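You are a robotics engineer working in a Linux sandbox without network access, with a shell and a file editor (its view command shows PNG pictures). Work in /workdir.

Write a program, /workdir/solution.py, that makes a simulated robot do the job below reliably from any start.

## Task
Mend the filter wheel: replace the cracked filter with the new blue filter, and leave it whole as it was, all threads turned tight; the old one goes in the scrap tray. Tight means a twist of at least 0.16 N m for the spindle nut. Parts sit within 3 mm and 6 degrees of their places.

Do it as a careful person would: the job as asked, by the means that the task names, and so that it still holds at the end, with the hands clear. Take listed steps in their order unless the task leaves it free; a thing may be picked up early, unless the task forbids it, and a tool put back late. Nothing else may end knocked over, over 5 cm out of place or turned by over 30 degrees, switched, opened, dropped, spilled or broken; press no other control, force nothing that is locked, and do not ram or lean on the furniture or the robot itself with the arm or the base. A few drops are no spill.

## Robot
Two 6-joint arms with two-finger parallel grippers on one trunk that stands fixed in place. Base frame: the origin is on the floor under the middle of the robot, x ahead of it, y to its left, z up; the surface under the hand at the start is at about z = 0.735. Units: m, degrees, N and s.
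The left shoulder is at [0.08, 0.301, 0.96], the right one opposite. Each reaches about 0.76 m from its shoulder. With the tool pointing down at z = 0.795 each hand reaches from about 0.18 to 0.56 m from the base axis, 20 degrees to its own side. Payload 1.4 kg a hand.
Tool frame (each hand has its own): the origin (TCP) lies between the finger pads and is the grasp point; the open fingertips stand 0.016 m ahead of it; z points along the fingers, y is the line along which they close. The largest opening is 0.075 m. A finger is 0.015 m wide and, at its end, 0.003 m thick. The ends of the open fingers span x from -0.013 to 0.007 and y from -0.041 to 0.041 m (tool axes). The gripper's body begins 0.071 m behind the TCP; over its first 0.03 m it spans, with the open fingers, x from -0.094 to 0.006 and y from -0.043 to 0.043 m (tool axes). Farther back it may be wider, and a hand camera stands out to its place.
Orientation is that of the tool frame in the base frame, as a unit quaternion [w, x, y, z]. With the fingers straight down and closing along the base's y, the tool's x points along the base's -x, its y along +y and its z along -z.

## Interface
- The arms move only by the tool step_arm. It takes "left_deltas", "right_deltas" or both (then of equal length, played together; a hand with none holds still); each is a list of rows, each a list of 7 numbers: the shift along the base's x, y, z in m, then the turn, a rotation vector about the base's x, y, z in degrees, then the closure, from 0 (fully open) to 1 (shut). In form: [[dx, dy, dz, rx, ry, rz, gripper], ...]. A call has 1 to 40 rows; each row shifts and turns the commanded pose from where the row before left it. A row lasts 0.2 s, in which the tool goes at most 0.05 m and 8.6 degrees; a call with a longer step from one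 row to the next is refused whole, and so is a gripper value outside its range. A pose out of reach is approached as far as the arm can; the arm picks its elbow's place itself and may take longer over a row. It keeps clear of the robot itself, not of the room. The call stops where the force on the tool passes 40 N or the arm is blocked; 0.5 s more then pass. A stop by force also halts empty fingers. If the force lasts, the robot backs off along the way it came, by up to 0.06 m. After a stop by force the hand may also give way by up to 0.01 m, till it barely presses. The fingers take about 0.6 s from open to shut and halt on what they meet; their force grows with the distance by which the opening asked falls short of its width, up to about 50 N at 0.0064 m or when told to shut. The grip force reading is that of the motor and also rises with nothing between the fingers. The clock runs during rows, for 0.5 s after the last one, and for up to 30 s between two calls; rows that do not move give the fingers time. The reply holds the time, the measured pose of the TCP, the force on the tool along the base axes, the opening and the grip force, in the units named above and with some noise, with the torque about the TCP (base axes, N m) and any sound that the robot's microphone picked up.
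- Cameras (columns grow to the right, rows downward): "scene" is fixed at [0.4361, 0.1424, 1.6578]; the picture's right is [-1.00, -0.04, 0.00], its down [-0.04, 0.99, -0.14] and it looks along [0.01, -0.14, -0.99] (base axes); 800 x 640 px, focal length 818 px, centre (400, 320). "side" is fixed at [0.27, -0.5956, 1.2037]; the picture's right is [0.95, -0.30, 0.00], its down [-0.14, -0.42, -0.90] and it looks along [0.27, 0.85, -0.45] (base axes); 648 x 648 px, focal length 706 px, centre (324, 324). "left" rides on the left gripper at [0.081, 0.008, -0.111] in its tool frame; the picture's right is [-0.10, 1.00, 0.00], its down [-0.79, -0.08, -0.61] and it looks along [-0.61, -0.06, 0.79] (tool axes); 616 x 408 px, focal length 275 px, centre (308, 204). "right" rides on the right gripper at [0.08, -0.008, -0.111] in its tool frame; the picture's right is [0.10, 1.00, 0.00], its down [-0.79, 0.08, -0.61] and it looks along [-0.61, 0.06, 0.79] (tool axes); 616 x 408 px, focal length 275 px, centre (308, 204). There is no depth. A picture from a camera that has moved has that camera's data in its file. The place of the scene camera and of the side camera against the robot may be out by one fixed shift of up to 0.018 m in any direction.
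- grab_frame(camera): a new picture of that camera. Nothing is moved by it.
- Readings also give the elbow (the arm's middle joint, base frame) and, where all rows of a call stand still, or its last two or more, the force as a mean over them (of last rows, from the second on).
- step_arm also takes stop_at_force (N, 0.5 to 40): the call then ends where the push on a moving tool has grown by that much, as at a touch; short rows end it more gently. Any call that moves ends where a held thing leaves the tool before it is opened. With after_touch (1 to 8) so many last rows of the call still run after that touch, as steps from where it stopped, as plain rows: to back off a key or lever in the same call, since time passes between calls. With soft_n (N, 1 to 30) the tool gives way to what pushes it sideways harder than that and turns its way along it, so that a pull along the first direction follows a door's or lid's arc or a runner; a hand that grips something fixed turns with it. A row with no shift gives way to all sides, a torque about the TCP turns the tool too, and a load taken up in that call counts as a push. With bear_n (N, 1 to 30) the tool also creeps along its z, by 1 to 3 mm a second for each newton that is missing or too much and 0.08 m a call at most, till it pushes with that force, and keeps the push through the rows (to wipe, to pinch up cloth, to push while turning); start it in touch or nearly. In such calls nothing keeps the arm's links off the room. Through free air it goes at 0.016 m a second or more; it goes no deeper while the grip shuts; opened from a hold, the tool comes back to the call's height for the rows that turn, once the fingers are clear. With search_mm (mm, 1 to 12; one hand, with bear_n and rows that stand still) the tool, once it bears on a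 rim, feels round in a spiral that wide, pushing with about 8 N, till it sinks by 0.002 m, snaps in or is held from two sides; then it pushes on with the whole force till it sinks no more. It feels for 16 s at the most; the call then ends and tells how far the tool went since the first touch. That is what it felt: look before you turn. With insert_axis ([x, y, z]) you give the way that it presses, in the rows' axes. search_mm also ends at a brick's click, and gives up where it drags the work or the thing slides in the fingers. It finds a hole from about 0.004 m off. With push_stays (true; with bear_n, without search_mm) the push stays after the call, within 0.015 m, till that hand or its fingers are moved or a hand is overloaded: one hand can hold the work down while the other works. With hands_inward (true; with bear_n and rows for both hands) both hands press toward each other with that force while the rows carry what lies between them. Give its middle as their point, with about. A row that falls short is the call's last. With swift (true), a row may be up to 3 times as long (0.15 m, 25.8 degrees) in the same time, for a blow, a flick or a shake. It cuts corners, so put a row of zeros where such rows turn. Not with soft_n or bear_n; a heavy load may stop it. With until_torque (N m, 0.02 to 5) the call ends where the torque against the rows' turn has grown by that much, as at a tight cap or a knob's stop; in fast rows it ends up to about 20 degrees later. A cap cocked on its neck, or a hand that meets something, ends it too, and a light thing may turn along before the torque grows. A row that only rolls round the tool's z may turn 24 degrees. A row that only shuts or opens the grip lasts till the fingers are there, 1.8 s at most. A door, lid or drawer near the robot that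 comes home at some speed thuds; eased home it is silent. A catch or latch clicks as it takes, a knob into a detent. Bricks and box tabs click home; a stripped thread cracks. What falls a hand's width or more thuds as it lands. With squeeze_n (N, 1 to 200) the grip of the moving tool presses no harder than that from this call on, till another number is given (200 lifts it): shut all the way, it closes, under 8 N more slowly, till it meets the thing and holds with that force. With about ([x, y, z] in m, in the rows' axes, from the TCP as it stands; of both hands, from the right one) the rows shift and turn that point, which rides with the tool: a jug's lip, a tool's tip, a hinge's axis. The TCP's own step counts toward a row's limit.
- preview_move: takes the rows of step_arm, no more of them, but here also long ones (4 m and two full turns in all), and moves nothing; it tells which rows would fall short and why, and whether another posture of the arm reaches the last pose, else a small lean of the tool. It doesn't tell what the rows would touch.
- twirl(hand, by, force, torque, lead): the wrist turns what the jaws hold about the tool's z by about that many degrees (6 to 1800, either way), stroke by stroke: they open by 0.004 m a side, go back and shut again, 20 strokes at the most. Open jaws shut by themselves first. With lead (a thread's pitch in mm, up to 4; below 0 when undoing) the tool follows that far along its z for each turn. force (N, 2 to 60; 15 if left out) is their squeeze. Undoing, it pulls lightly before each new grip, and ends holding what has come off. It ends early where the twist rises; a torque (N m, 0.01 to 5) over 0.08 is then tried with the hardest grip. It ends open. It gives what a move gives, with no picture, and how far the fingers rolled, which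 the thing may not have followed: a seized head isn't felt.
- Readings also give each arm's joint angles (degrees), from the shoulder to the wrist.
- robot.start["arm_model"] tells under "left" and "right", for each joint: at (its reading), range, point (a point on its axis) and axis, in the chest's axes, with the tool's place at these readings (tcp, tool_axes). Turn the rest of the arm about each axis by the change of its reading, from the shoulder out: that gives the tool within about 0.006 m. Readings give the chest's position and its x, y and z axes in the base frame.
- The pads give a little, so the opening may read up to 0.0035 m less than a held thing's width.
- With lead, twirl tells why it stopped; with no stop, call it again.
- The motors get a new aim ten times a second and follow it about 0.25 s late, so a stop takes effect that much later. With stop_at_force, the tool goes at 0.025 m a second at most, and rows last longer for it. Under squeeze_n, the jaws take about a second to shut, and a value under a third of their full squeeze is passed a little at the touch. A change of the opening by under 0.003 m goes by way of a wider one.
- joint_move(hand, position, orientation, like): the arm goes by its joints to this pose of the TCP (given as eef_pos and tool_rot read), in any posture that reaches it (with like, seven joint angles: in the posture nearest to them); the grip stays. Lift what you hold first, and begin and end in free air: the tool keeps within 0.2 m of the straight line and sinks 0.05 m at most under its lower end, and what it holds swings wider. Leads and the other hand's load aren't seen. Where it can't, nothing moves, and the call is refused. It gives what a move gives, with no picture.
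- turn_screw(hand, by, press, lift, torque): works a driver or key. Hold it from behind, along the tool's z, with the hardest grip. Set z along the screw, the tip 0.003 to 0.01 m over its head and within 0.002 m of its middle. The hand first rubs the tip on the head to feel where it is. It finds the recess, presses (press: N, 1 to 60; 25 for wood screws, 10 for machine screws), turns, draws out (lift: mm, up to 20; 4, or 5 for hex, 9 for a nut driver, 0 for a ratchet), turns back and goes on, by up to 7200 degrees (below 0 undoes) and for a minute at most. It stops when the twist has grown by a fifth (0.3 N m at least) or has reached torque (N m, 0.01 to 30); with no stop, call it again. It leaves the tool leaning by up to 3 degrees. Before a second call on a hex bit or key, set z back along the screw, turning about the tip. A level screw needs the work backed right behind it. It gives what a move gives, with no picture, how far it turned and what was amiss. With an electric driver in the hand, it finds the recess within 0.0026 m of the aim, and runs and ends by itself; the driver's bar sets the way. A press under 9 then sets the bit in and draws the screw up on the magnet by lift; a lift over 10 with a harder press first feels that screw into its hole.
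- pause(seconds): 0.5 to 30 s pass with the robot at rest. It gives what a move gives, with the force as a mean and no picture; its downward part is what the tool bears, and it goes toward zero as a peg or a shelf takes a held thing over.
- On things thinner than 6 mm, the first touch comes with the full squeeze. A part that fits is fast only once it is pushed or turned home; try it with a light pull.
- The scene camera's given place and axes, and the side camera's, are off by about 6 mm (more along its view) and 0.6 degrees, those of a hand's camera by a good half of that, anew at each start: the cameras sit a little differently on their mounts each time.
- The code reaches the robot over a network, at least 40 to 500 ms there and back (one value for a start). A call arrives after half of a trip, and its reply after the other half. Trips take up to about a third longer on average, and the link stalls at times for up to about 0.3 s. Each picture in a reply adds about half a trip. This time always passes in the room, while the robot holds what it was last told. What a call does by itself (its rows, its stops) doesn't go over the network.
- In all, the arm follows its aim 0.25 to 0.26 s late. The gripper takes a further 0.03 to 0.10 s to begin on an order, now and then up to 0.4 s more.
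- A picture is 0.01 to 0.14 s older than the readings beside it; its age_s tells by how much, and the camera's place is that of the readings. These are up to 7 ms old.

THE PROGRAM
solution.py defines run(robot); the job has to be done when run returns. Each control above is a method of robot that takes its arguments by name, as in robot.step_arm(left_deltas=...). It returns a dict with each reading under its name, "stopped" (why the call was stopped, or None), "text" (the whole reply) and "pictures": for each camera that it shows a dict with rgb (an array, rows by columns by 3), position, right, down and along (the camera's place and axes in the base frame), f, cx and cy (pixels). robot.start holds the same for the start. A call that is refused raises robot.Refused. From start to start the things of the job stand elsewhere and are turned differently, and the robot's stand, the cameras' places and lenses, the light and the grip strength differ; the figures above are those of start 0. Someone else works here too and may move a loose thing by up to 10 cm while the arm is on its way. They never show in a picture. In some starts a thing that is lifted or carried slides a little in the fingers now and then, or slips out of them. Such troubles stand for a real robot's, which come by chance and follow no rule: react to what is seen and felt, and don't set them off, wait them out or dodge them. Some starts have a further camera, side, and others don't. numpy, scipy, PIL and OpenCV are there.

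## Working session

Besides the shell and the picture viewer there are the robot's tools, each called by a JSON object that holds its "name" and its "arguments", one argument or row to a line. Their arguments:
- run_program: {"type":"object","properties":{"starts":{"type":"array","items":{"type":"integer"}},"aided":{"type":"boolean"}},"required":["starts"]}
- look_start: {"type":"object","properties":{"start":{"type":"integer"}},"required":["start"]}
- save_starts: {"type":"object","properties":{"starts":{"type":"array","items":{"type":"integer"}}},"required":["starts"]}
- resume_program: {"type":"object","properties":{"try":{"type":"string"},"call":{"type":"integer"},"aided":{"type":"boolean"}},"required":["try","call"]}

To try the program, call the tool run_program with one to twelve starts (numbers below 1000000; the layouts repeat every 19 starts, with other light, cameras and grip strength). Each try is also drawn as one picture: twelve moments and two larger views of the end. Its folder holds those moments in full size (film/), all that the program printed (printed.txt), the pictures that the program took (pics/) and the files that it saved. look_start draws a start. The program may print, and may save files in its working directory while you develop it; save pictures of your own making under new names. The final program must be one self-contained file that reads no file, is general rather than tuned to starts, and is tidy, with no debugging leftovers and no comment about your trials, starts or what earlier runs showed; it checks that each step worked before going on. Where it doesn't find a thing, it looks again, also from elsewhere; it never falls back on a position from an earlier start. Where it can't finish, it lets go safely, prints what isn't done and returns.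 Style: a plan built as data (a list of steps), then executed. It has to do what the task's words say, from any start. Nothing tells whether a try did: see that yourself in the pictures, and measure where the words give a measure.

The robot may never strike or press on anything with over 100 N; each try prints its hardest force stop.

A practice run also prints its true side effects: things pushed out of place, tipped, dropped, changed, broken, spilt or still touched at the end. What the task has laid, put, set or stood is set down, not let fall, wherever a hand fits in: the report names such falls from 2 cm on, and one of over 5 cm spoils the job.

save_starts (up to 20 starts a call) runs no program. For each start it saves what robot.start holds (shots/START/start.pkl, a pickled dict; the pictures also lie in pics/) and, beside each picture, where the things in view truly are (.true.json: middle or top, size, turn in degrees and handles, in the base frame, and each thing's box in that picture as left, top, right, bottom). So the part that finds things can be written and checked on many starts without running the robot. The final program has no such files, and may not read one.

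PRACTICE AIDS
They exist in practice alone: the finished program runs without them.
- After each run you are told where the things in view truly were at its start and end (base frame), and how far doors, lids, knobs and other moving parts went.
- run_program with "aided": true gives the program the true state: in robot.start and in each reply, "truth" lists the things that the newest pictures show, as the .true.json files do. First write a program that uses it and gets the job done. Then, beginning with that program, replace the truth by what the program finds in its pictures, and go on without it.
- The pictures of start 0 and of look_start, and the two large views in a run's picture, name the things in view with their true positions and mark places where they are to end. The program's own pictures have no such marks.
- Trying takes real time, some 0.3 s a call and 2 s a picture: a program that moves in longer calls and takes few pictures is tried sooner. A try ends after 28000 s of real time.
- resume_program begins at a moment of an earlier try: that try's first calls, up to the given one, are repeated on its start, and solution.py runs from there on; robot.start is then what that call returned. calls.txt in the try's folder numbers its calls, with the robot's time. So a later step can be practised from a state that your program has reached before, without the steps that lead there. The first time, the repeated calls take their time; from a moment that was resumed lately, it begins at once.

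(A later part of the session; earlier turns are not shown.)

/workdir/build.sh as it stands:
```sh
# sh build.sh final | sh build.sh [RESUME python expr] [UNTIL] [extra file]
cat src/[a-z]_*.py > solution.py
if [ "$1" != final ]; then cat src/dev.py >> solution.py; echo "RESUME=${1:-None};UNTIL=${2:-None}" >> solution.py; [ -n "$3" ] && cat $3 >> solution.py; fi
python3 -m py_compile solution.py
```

```bash
cd /workdir && sed -n 400,740p src/h_job.py
```

```text
                    break
            if stop is None:
                self.rake(part)
            elif not self.arms[grip[0]].aligned:
                self.engage(grip[0])
            else:
                self.transfer(part, [stop], grip)
                if any(stop is berth for berth in berths):
                    return
        raise Mishap(f"no grip takes the {part.name} to its place")

    # ---- parts out of reach

    def sweeps(self, arm, cover, part):
        """Ways to sweep a part nearer with the cover held on edge: the hand's path, and where the part ends."""
        edge = carry(cover.at.local, rim(cover.radius, 4, spacing=4)[0])
        points, obstacles = np.vstack([hand_points(arm.opening), edge]), self.scene.obstacles(part)
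        out = unit((part.place[:3, 3] - ARM_FOOT[arm.side]) * (1, 1, 0))
        for roll in (90, -90):
            hand = pose(tool_turn(heading(out), RAKING_LEAN)) @ spun(roll)
            way = unit((hand @ cover.at.local)[:3, 2] * (1, 1, 0))
            along, aside = unit(out - way * (out @ way)), unit(way - out * (out @ way))
            blade = min(carry(hand, edge), key=lambda point: point[2])
            beside = part.place[:3, 3] - blade - way * part.radius * MM - 0.022 * aside + 4 * MM * UP
            starts = [pose(at=beside - along * short * MM) @ hand for short in range(25)]
            for start, length in product([tool for tool in starts if arm.slack(tool) > 5][:1], SWEEPS):
                path = between(start, pose(at=0.03 * aside) @ start, 8)
                path = [start] + path + between(path[-1], pose(at=length * way) @ path[-1], 24)
                if all(gaps(carry(tool, points), drums).min(initial=1) > least
                       for tool in path[::4] for drums, least in zip(obstacles, (0.008, -0.002))):
                    yield path, Berth(None, pose(at=length * way) @ part.place)

    def rake(self, part):
        """Draw a part that no grip reaches towards the nearer arm, with the wheel cover."""
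        cover, side = self.scene.things["wheel cover"], "left" if part.place[1, 3] > -0.04 else "right"
        if part is cover or part.base or cover.base or apart(part.place, pose(at=ARM_FOOT[side])) > RAKING_REACH:
            raise Mishap(f"the {part.name} is out of reach")
        self.find(cover)
        if side == "right" and apart(cover.place, shift(*HANDOVER)) > 0.15:
            self.bring(cover, list(islice(self.spots(cover, HANDOVER), 3)))
        obstacles, rest = self.scene.obstacles(cover), cover.at
        cost, yaw = min((awkwardness(self.arms[side], grasp(cover, rest.place, yaw, RAKING_GRIP), cover,
                                     obstacles, HOVER), yaw) for yaw in YAWS)
        if cost > TOLERABLE:
            raise Mishap(f"the {side} hand does not get at the wheel cover")
        arm = self.pick(cover, side, yaw, RAKING_GRIP)
        path, end = min(self.sweeps(arm, cover, part), default=(None, None),
                        key=lambda sweep: self.choose(part, sweep[1], sweep[1])[0])
        if path is None:
            raise Mishap(f"there is no room to rake the {part.name} in")
        self.travel(arm, raised(path[0], 0.03))
        arm.move(raised(path[0], 0.014), 0.004)
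        if arm.feel(-0.03, limit=3 * MM):
            raise Mishap("the wheel cover met no table")
        arm.follow([raised(path[0], -4 * MM)] + path + path[-2:-7:-1])
        part.put_at(end.place)
        self.set_down(arm, cover, self.best_turn(arm, cover, [rest]))
        part.lost = True
        self.find(part)

    # ---- fallen parts

    def suspects(self, part):
        """Spots, with a span, where a fallen part may be: new marks on the table, what is under
        its last place, the module and the tray."""
        scene = self.scene
        nooks = [*carry(scene.module.place, [(0.043 * x, 0.043 * y, 0.04) for x, y in CORNERS])]
        nooks += [] if scene.tray.lost else [scene.tray.place[:3, 3]]
        for index, view in enumerate(self.pictures(), 1):
            if part.at and scene.locate_seated(view, part):
                return
            yield from ((spot, 0.02) for spot in likely_spots(view, part, 8) if scene.is_new(spot, part))
            if part.at and index == len(self.cameras):
                last = scene.perch(part, part.place[:3, 3])[:3, 3]
                yield last, 0.03
                yield from ((spot, 0.05) for spot in nooks if norm(spot - last) < 0.16)
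        yield from ((spot, 0.05) for spot in nooks)

    def examine(self, part, spot, span=0.01, least=LIKELY):
        """Look for a fallen part about a spot, closely and from two sides; returns the merit of the find."""
        for side, arm in self.arms.items():
            tools, views = list(islice(self.vantages(arm, spot, 0.16, (30, -30, 0, 55, -55)), 2)), []
            for tool in tools if len(tools) == 2 else ():
                self.engage(side).jaws(FULL_OPENING)
                self.travel(arm, tool)
                views.append(self.scene.observe(arm))
            if views:
                return self.scene.identify(views, part, spot, span, least)
        return 0

    def track_down(self, part):
        """Examine one suspect spot after another till a find is certain; else go back to the likeliest."""
        part.rest_in(part.postures[0])
        visits = []
        for spot, span in self.suspects(part):
            if all(norm(spot - old) > 0.02 or span > wide + 0.01 for _, old, wide in visits):
                visits.append((self.examine(part, spot, span, CERTAIN), spot, span))
            if not part.lost:
                return
        if part.lost and visits:
            self.examine(part, *max(visits, key=lambda visit: visit[0])[1:])
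        if part.lost:
            raise Mishap(f"the fallen {part.name} is nowhere to be seen")

    def turning_place(self, part):
        """A berth and a yaw at which the left hand can lean both ways; where the part rests, if that will do."""
        arm, obstacles = self.arms["left"], self.scene.obstacles(part)
        options = [(part.at, yaw) for yaw in YAWS if part.place[2, 3] < TABLE + 0.008 and part.base is None]
        options += [(Berth(None, pose(turn(UP * yaw), spot.place[:3, 3]), keyed=True), yaw)
                    for spot in islice(self.spots(part, TURNING_SPOT), 12) for yaw in YAWS]
        costs = [8 * (berth is not part.at) + sum(
            awkwardness(arm, grasp(part, berth.place, yaw, lean), part, obstacles, HOVER) for lean in TURNING_LEANS)
            for berth, yaw in options]
        if min(costs, default=np.inf) > CLASH:
            raise Mishap(f"there is no room to turn the {part.name} over")
        return options[np.argmin(costs)]

    def tip_over(self, part, yaw, posture):
        """Give a tumbled part a quarter turn, gripped with the hand leaning one way, and set down leaning the other."""
        if not part.lying:
            part.put_at(pose(turn(UP * (yaw + 180)), part.place[:3, 3]))
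        foot, yaw = levelled(part.place, TABLE)[:3, 3], yaw_of(grasp(part, part.place, yaw, 0))
        first, second = sorted(TURNING_LEANS, reverse=bool(abs(wrap(heading(part.place[:3, 0]) - yaw)) > 90))
        arm = self.pick(part, "left", yaw, first)
        part.put_at(part.place @ part.posture.rest @ inv(posture.rest), arm)
        part.rest_in(posture)
        self.set_down(arm, part, Berth(None, pose(tool_turn(yaw, second) @ part.at.local[:3, :3], foot)))

    def rescue(self, part):
        """Find a fallen part and stand it upright on the table, unless it has dropped where it belongs."""
        for _ in range(7):
            if not part.lost:
                self.examine(part, part.place[:3, 3])
            if part.lost:
                self.track_down(part)
            scrapped = part.base is self.scene.tray and part.name == "cracked filter"
            if scrapped or part.base is self.scene.module or part.upright and part.place[2, 3] < TABLE + 0.008:
                part.fallen = False
                return
            if part.upright:
                self.bring(part, list(islice(self.spots(part, LAY_BY), 3)))
                continue
            berth, yaw = self.turning_place(part)
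            if berth is part.at:
                self.tip_over(part, yaw, part.postures[part.postures.index(part.posture) - 1])
            else:
                self.bring(part, [berth])
        raise Mishap(f"the {part.name} does not come to stand upright")


# ---------------------------------------------------------------- the job

STROKES = ((120, 16), (90, 25), (60, 51))      # degrees, and the steepest lean for them
NUT_SQUEEZE = 35
SNUG_TWIST, TIGHT_TWIST, AMPLE_TWIST = 0.14, 0.25, 0.31      # N m as read, with the wrist's friction
TRAY_SPOTS = ((0, 0), (0, -15), (0, 15), (-28, 0), (28, 0))      # mm from the middle
OVERREACHES = ((0, 0), (8, 17 * MM), (14, 35 * MM))      # more lean, and the height that the camera needs for it
ATTEMPTS = 8


class Job(Handler):

    def survey(self, *things):
        scene = self.scene
        self.find(scene.module)
        strength = [[] for _ in SLOTS]
        for view in self.study_module(self.engage("left", study=False)) if scene.slot is None else ():
            glasses = np.c_[SLOTS, np.full(len(SLOTS), 55)] * MM
            covered = hidden(glasses, carry(inv(scene.module.place), view.eye), [drum(29, 60, 108)])
            for slot in np.flatnonzero(~covered):
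                strength[slot].append(glass_colour(view, carry(scene.module.place, glasses[slot])))
        if scene.slot is None:
            strength = [max((value for value in seen if value is not None), default=1) for seen in strength]
            if min(strength) > 0.25:
                raise Mishap("no filter looks cracked")
            scene.assume_whole(int(np.argmin(strength)))
        for lookout in reversed(NEAR_LOOKOUTS):
            scene.map_table(self.look_from(*lookout))
        self.find(*things)

    def stance(self, arm, nut):
        """The middle yaw, the lean and the length of the strokes that the hand can make."""
        for stroke, steepest in STROKES:
            yaw = np.clip(heading(nut.place[:3, 3] - ARM_FOOT[arm.side]), stroke / 2 - 76, 76 - stroke / 2)
            for lean in LEANS[:LEANS.index(steepest) + 1]:
                if all(arm.slack(raised(grasp(nut, nut.place, yaw + aside, lean), height)) > 8
                       for aside in (-stroke / 2, 0, stroke / 2) for height in (0, 0.03)):
                    return yaw, lean, stroke
        raise Mishap("the nut is out of reach")

    def strokes(self, arm, nut, way):
        """Grip the nut anew for one stroke after another, and yield the stroke's angle;
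        `way` is +1 to undo, -1 to do up."""
        yaw, lean, stroke = self.stance(arm, nut)
        yaw -= way * stroke / 2
        self.close_in(arm, nut, yaw, lean)
        for _ in range(int(1.7 * 360 * THREAD / PITCH / stroke)):
            self.shut_on(arm, nut, NUT_SQUEEZE)
            yield way * stroke
            arm.jaws(nut.grip.opening * MM)
            arm.circle(nut.place, yaw - yaw_of(arm.place))
            for _ in range(3):
                self.check(arm, nut)
                goal = grasp(nut, nut.place, yaw, lean)
                error = norm(goal[:3, 3] - arm.place[:3, 3])
                arm.move(goal, 0.004)
                if error < 2 * MM:
                    break

    def unscrew(self, nut):
        self.find(nut)
        if nut.base is not self.scene.module:
            return
        arm = self.engage("left")
        for stroke in self.strokes(arm, nut, 1):
            arm.circle(nut.place, stroke, PITCH)
            if height_over(nut, self.scene.seat_of(nut)) > -2 * MM:
                foot, start = nut.place, arm.place
                if arm.feel(0.010, limit=3 * MM):
                    nut.put_at(raised(foot, arm.place[2, 3] - start[2, 3]), arm)
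                    arm.load = nut
                    return arm.move(raised(arm.place, 0.02), 0.005)
        raise Mishap("the nut does not come off")

    def set_aside(self, part):
        self.find(part)
        if part.base is not None:
            self.bring(part, list(islice(self.spots(part, LAY_BY), 3)))

    def scrap_berths(self, part):
        """Places on the tray's floor. If no hand gets that far, it leans out further and stays a little higher."""
        tray = self.scene.tray
        floor = [carry(tray.place, (x * MM, y * MM, TRAY_FLOOR)) for x, y in TRAY_SPOTS]
        for lean, height in OVERREACHES:
            berths = [Berth(tray, inv(tray.place) @ pose(turn((0, -lean, 0)), spot + height * UP)) for spot in floor]
            if any(self.choose(part, berth, berth)[0] < TOLERABLE for berth in berths):
                return berths
        raise Mishap("the scrap tray is out of reach")

    def scrap(self, part):
        tray = self.scene.tray
        self.find(tray, part)
        if part.base is not tray:
            self.bring(part, self.scrap_berths(part))
        if part.base is not tray:
            raise Mishap(f"the {part.name} is not in the tray")

    def fit(self, part):
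        self.find(part)
        seat = self.scene.seat_of(part)
        if not sits(part, seat):
            self.bring(part, [seat])
        if not sits(part, seat):
            raise Mishap(f"the {part.name} stands proud of its seat")

    def wring(self, arm, nut):
        """Turn the nut on in small steps with the hardest grip; tells whether it got tight."""
        arm.jaws(0, squeeze_n=60)
        twists, held = [], 0
        while held < AMPLE_TWIST and len(twists) < 16:
            arm.circle(nut.place, -2.5)
            twists.append(arm.twist)
            held = max(held, sum(twists[-3:]) / 3)
        return held > TIGHT_TWIST

    def tighten(self, nut):
        self.fit(nut)
        arm, snug = self.engage("left"), False
        for stroke in self.strokes(arm, nut, -1):
            low = height_over(nut, self.scene.seat_of(nut)) < 1.3 * MM - THREAD
            if not (snug and low):
                arm.follow([arm.place, raised(arm.place, -1 * MM)])
                arm.circle(nut.place, stroke, PITCH, 4 if low else 7.5, until_torque=SNUG_TWIST)
                snug = bool(arm.stopped) or arm.twist > SNUG_TWIST
            elif snug := self.wring(arm, nut):
                arm.jaws(nut.grip.opening * MM)
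                return arm.move(raised(arm.place, 0.04), 0.008)
        raise Mishap("the nut does not get tight")

    def withdraw(self):
        self.go_home()

    def recover(self):
        """After a mishap: hands up, and whatever they hold onto the table."""
        for arm in self.arms.values():
            if arm.place[2, 3] < TABLE + 0.15:
                if not arm.load:
                    arm.jaws(max(arm.opening + 0.008, 0.034))
                arm.rise(min(0.07, TABLE + 0.16 - arm.place[2, 3]), 0.005)
            if arm.load:
                self.bring(arm.load, list(islice(self.spots(arm.load, HANDOVER), 4)))

    def perform(self, action, *names):
        """Carry out one step of the plan, with further attempts; tells whether it worked."""
        self.tried.clear()
        for attempt in range(ATTEMPTS):
            try:
                if attempt:
                    self.recover()
                action(self, *(self.scene.things[name] for name in names))
                return True
            except Mishap as mishap:
                print(f"{describe(action, *names)}: {mishap}")
        return False


PLAN = [
    (Job.survey, "scrap tray", "new filter"),
    (Job.unscrew, "spindle nut"),
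    (Job.set_aside, "spindle nut"),
    (Job.set_aside, "belt pulley"),
    (Job.set_aside, "wheel cover"),
    (Job.set_aside, "baffle ring"),
    (Job.scrap, "cracked filter"),
    (Job.fit, "new filter"),
    (Job.fit, "baffle ring"),
    (Job.fit, "wheel cover"),
    (Job.fit, "belt pulley"),
    (Job.fit, "spindle nut"),
    (Job.tighten, "spindle nut"),
    (Job.withdraw,),
]


def describe(action, *names):
    return f"{action.__name__.replace('_', ' ')} {', '.join(names)}".strip()


def run(robot):
    job = Job(robot)
    for index, step in enumerate(PLAN):
        if not job.perform(*step):
            job.perform(Job.recover)
            job.perform(Job.withdraw)
            print("Not done:", "; ".join(describe(*left) for left in PLAN[index:]))
            return
    print("Done.")
```

```bash
cd /workdir && cat src/e_things.py
```

```text
# ---------------------------------------------------------------- the things, and finding them

@dataclass
class Berth:
    """A pose that rides on a base: the module, the tray, a hand, or the table (None).
    In a `keyed` one, a part that is not round has to keep to its heading."""
    base: object
    local: np.ndarray
    keyed: bool = False

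    @property
    def place(self):
        return self.local if self.base is None else self.base.place @ self.local


@dataclass
class Grip:
    """How a part is held: the fingertips' height over its foot, the opening on the way to it,
    the width that it reads (all mm), and the squeeze (N)."""
    tips: float
    opening: float
    width: float
    squeeze: float


@dataclass(eq=False)
class Posture:
    """A way to rest. A part's place is always the upright frame on its footprint, and `rest` is its
    own frame in that one. `waist`: how high the pads hold it if it has tumbled (mm)."""
    shape: Shape
    rest: np.ndarray
    period: float = 0
    waist: float = None


@dataclass(eq=False)
class Thing:
    """Sizes in mm. `period`: the turn after which it looks the same again, 0 if it is round.
    `seat`: its height in the module. `lead_in`: how far over the seat it meets its guide.
    `glass`: the least and the most colour that its glass shows. `right_way_up`: the test of a
    picture for a part whose outline is much the same on its head."""
    name: str
    shape: Shape
    radius: float
    height: float
    tint: object
    period: float = 0
    grip: Grip = None
    seat: float = 0
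    lead_in: float = 0
    glass: tuple = None
    right_way_up: object = None
    at: Berth = None
    lost: bool = True
    fallen: bool = False

    def __post_init__(self):
        self.postures = [Posture(self.shape, np.eye(4), self.period)]
        self.rest_in(self.postures[0])

    def may_tumble(self, all_round, waist, reversible=False):
        """Add the postures on its side, with its top along x, and on its head."""
        lying = shift(-waist * MM, 0, self.radius * MM) @ pose(turn((0, 90, 0)))
        bulk = drum(self.radius, 0, 2 * self.radius)
        self.postures.append(Posture(Tumbled(all_round, lying, bulk), lying, 180, self.radius))
        if not reversible:
            inverted, bulk = pose(turn((0, 180, 0)), UP * self.height * MM), drum(self.radius, 0, self.height)
            self.postures.append(Posture(Tumbled(all_round, inverted, bulk), inverted, 0, 10.5))

    def rest_in(self, posture):
        self.posture, self.shape, self.body, self.period = posture, posture.shape, posture.shape, posture.period

    @property
    def upright(self):
        return self.posture is self.postures[0]

    @property
    def lying(self):
        return not self.upright and self.period > 0

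    @property
    def wide(self):
        """Whether it may come to rest leaning on something."""
        return bool(self.grip) and self.radius > 50

    @property
    def place(self):
        return self.at.place

    @property
    def base(self):
        return self.at and self.at.base

    def put_at(self, place, base=None):
        self.at = Berth(base, place if base is None else inv(base.place) @ place)
        self.lost = False

    def mask(self, view):
        return self.tint(*np.moveaxis(view.colours, 2, 0)) & ~view.table


def coloured(wanted, tolerance):
    return lambda hue, saturation, value: (abs(wrap(hue - wanted)) < tolerance) & (saturation > 0.28)


def shaded(darkest, brightest):
    return lambda hue, saturation, value: ((darkest < value) & (value < brightest)
                                           & (saturation * value < 0.25))


def make_things():
    blue, filter_grip = coloured(220, 25), Grip(8.5, 34, 23.6, 24)
    things = {thing.name: thing for thing in (
        Thing("module", SHUT_MODULE, 88, 62, shaded(0, 9), 180),
        Thing("scrap tray", TRAY, 48, 25, coloured(0, 14), 180),
        Thing("new filter", FILTER, 12.5, 18, blue, 0, filter_grip, 32, 5, (0.2, 1), grooved),
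        Thing("cracked filter", FILTER, 12.5, 18, blue, 0, filter_grip, 32, 5, (0, 0.3)),
        Thing("baffle ring", RING, 16, 17, shaded(0, 0.45), 0, Grip(3, 40, 30.6, 24), 43, 7, None, wide_below),
        Thing("wheel cover", COVER, 64, 20, shaded(0.3, 9), 60, Grip(7, 55, 36.7, 25), 56, 47),
        Thing("belt pulley", PULLEY, 22.5, 14, coloured(24, 14), 0, Grip(3.5, 62, 43.0, 24), 76, 27),
        Thing("spindle nut", NUT, 13, 18, shaded(0.35, 9), 0, Grip(3, 40, 24.7, 30), 96, 7))}
    things["new filter"].may_tumble(FILTER_ALL_ROUND, 11)
    things["cracked filter"].may_tumble(FILTER_ALL_ROUND, 11, reversible=True)
    things["baffle ring"].may_tumble(RING_ALL_ROUND, 10.5)
    things["belt pulley"].may_tumble(PULLEY_ALL_ROUND, 10.5, reversible=True)
    things["spindle nut"].may_tumble(NUT_ALL_ROUND, 12.5)
    return things


def tint_share(view, thing, feet):
    """How much of the thing's colour shows where it would stand, for each of these feet."""
    mask = thing.mask(view)
    return np.mean([view.coverage(mask, feet + UP * high * thing.height * MM, wide * thing.radius * MM)
                    for wide, high in ((0.4, 0.5), (0.9, 0.15), (0.8, 0.9))], 0)


def looks_like(view, thing, place):
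    """Whether the thing's colours show at this place. Glass, which may glare, is judged only in a new place."""
    anew = thing.glass and (thing.at is None or apart(place, thing.place) > 0.02)
    glass = glass_colour(view, carry(place, UP * thing.height * MM)) if anew else None
    return (tint_share(view, thing, place[None, :3, 3])[0] > 0.25
            and (glass is None or thing.glass[0] <= glass <= thing.glass[1]))


def likely_spots(view, thing, count=4):
    """Spots with the thing's colour on them and bare table round them, the likeliest first."""
    radius = thing.radius * MM
    around = view.coverage(view.table, BENCH, 1.4 * radius + 0.02)
    score = tint_share(view, thing, BENCH) * np.minimum(around + 0.5, 2.5 * around).clip(0, 1)
    for _ in range(count):
        if score.max() < 0.25:
            return
        near = norm(BENCH - BENCH[score.argmax()], axis=1) < 1.5 * radius + CELL
        yield np.average(BENCH[near], 0, np.maximum(score[near] - 0.8 * score.max(), 0))
        score[near] = 0


def find_near(view, shape, place, spread, others):
    """Fit a shape that is a few millimetres from `place` at most; None if it is not there."""
    fits = [track(view, shape, place, spread, others, (4, 3, 2, 2), start)
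            for start in comb(view, shape, place, 6 * MM, others=others) + [place]]
    best = max(fits, key=lambda fit: fit.share)
    return best if best.share > 0.55 and best.count > 30 else None


def search(view, thing, spread, others=(), accept=lambda fit: True):
    """Fit a thing that stands on the table: near its last place first, then anywhere."""
    def guesses():
        span, half = 0.011 + 0.3 * thing.radius * MM, thing.period / 2
        facing, spins = np.eye(4), (0, -4, 4) if half else (0,)
        if thing.at:
            facing = levelled(thing.place, TABLE) if thing.lost else thing.place
            yield 0.72, facing
            for height in (0, -8 * MM, 8 * MM) if half else (0,):
                for place in comb(view, thing.shape, raised(facing, height), span, spins, others):
                    yield 0.5 if thing.grip and not thing.lost else 0.62, place
        for spot in likely_spots(view, thing):
            yaws = np.arange(-half, half, 4) if half else (0,)
            for place in comb(view, thing.shape, pose(facing[:3, :3], spot), span, yaws, others)[:4]:
                yield 0.62, place

    for least, guess in guesses():
        fit = track(view, thing.shape, guess, spread, others)
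        for enough, height in ((0.8, spread[5]), (least, spread[5] + 3 * MM)):
            if 0.35 < fit.share <= enough:
                fit = track(view, thing.shape, guess, (*spread[:5], height), others, (8, 6, 5, 4, 3, 2, 2), fit.place)
        if fit.share > least and fit.count > 12 + thing.radius and accept(fit) and looks_like(view, thing, fit.place):
            return fit
    return None


def hunt(view, part, perches, span, others):
    """Guesses (posture, place) at a fallen part near any of these poses: the likeliest few of each posture."""
    perches = perches[tint_share(view, part, perches[:, :3, 3]) > 0.1]
    for posture in part.postures[:2 if part.right_way_up else 3]:
        yaws = range(0, 360, 15) if posture.waist and posture.period else range(0, posture.period or 1, 4)
        found = [slide(view, posture.shape, perch @ spun(yaw), span, others) for perch in perches for yaw in yaws]
        for score, place in sorted(found, key=lambda pair: -pair[0])[:3 + len(perches) // 3 + len(yaws) // 6]:
            if score:
                yield posture, place


def grooved(view, place):
    """Whether a filter shows the thin dark ring that marks its upper face."""
    rings = np.multiply.outer(np.arange(8, 11.6, 0.25) * MM, circle(1, 0, spacing=0.17)[0])
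    level = view.brightness(carry(place, UP * 18 * MM) + rings)
    return np.median((np.minimum(level[:-8], level[8:]) - level[4:-4]).max(0)) > 0.02


def wide_below(view, place):
    """Whether the table shows through a baffle ring as far back as it does with the wide end down."""
    back = unit((place[:3, 3] - view.eye) * (1, 1, 0))
    floor, wall = view.brightness(place[:3, 3] + np.multiply.outer(MM * np.array([range(9, 13), range(15, 19)]), back))
    return floor.mean() > wall.mean() + 0.03


def glass_colour(view, centre):
    """Strength of the colour seen through a small level disc; None if the picture lacks it."""
    pixels = view.project(centre + np.vstack([circle(radius * MM, 0)[0] for radius in (1.5, 3, 4)]))
    if not view.shows(pixels).all():
        return None
    hue, saturation, _ = view.sample(pixels[None], view.colours, fast=True)[0].T
    return abs((saturation * np.exp(1j * np.radians(hue))).mean())
```

```bash
cd /workdir && cp -r src old/src_051 && sh build.sh final && wc solution.py && awk 'length>120' solution.py | wc -l && grep -n "open(\|pickle\|truth\"" solution.py | head; df -h /workdir | tail -1
```

```text
 1991 11717 95823 solution.py
0
/dev/vda        252G  3.4G   78G   5% /
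```

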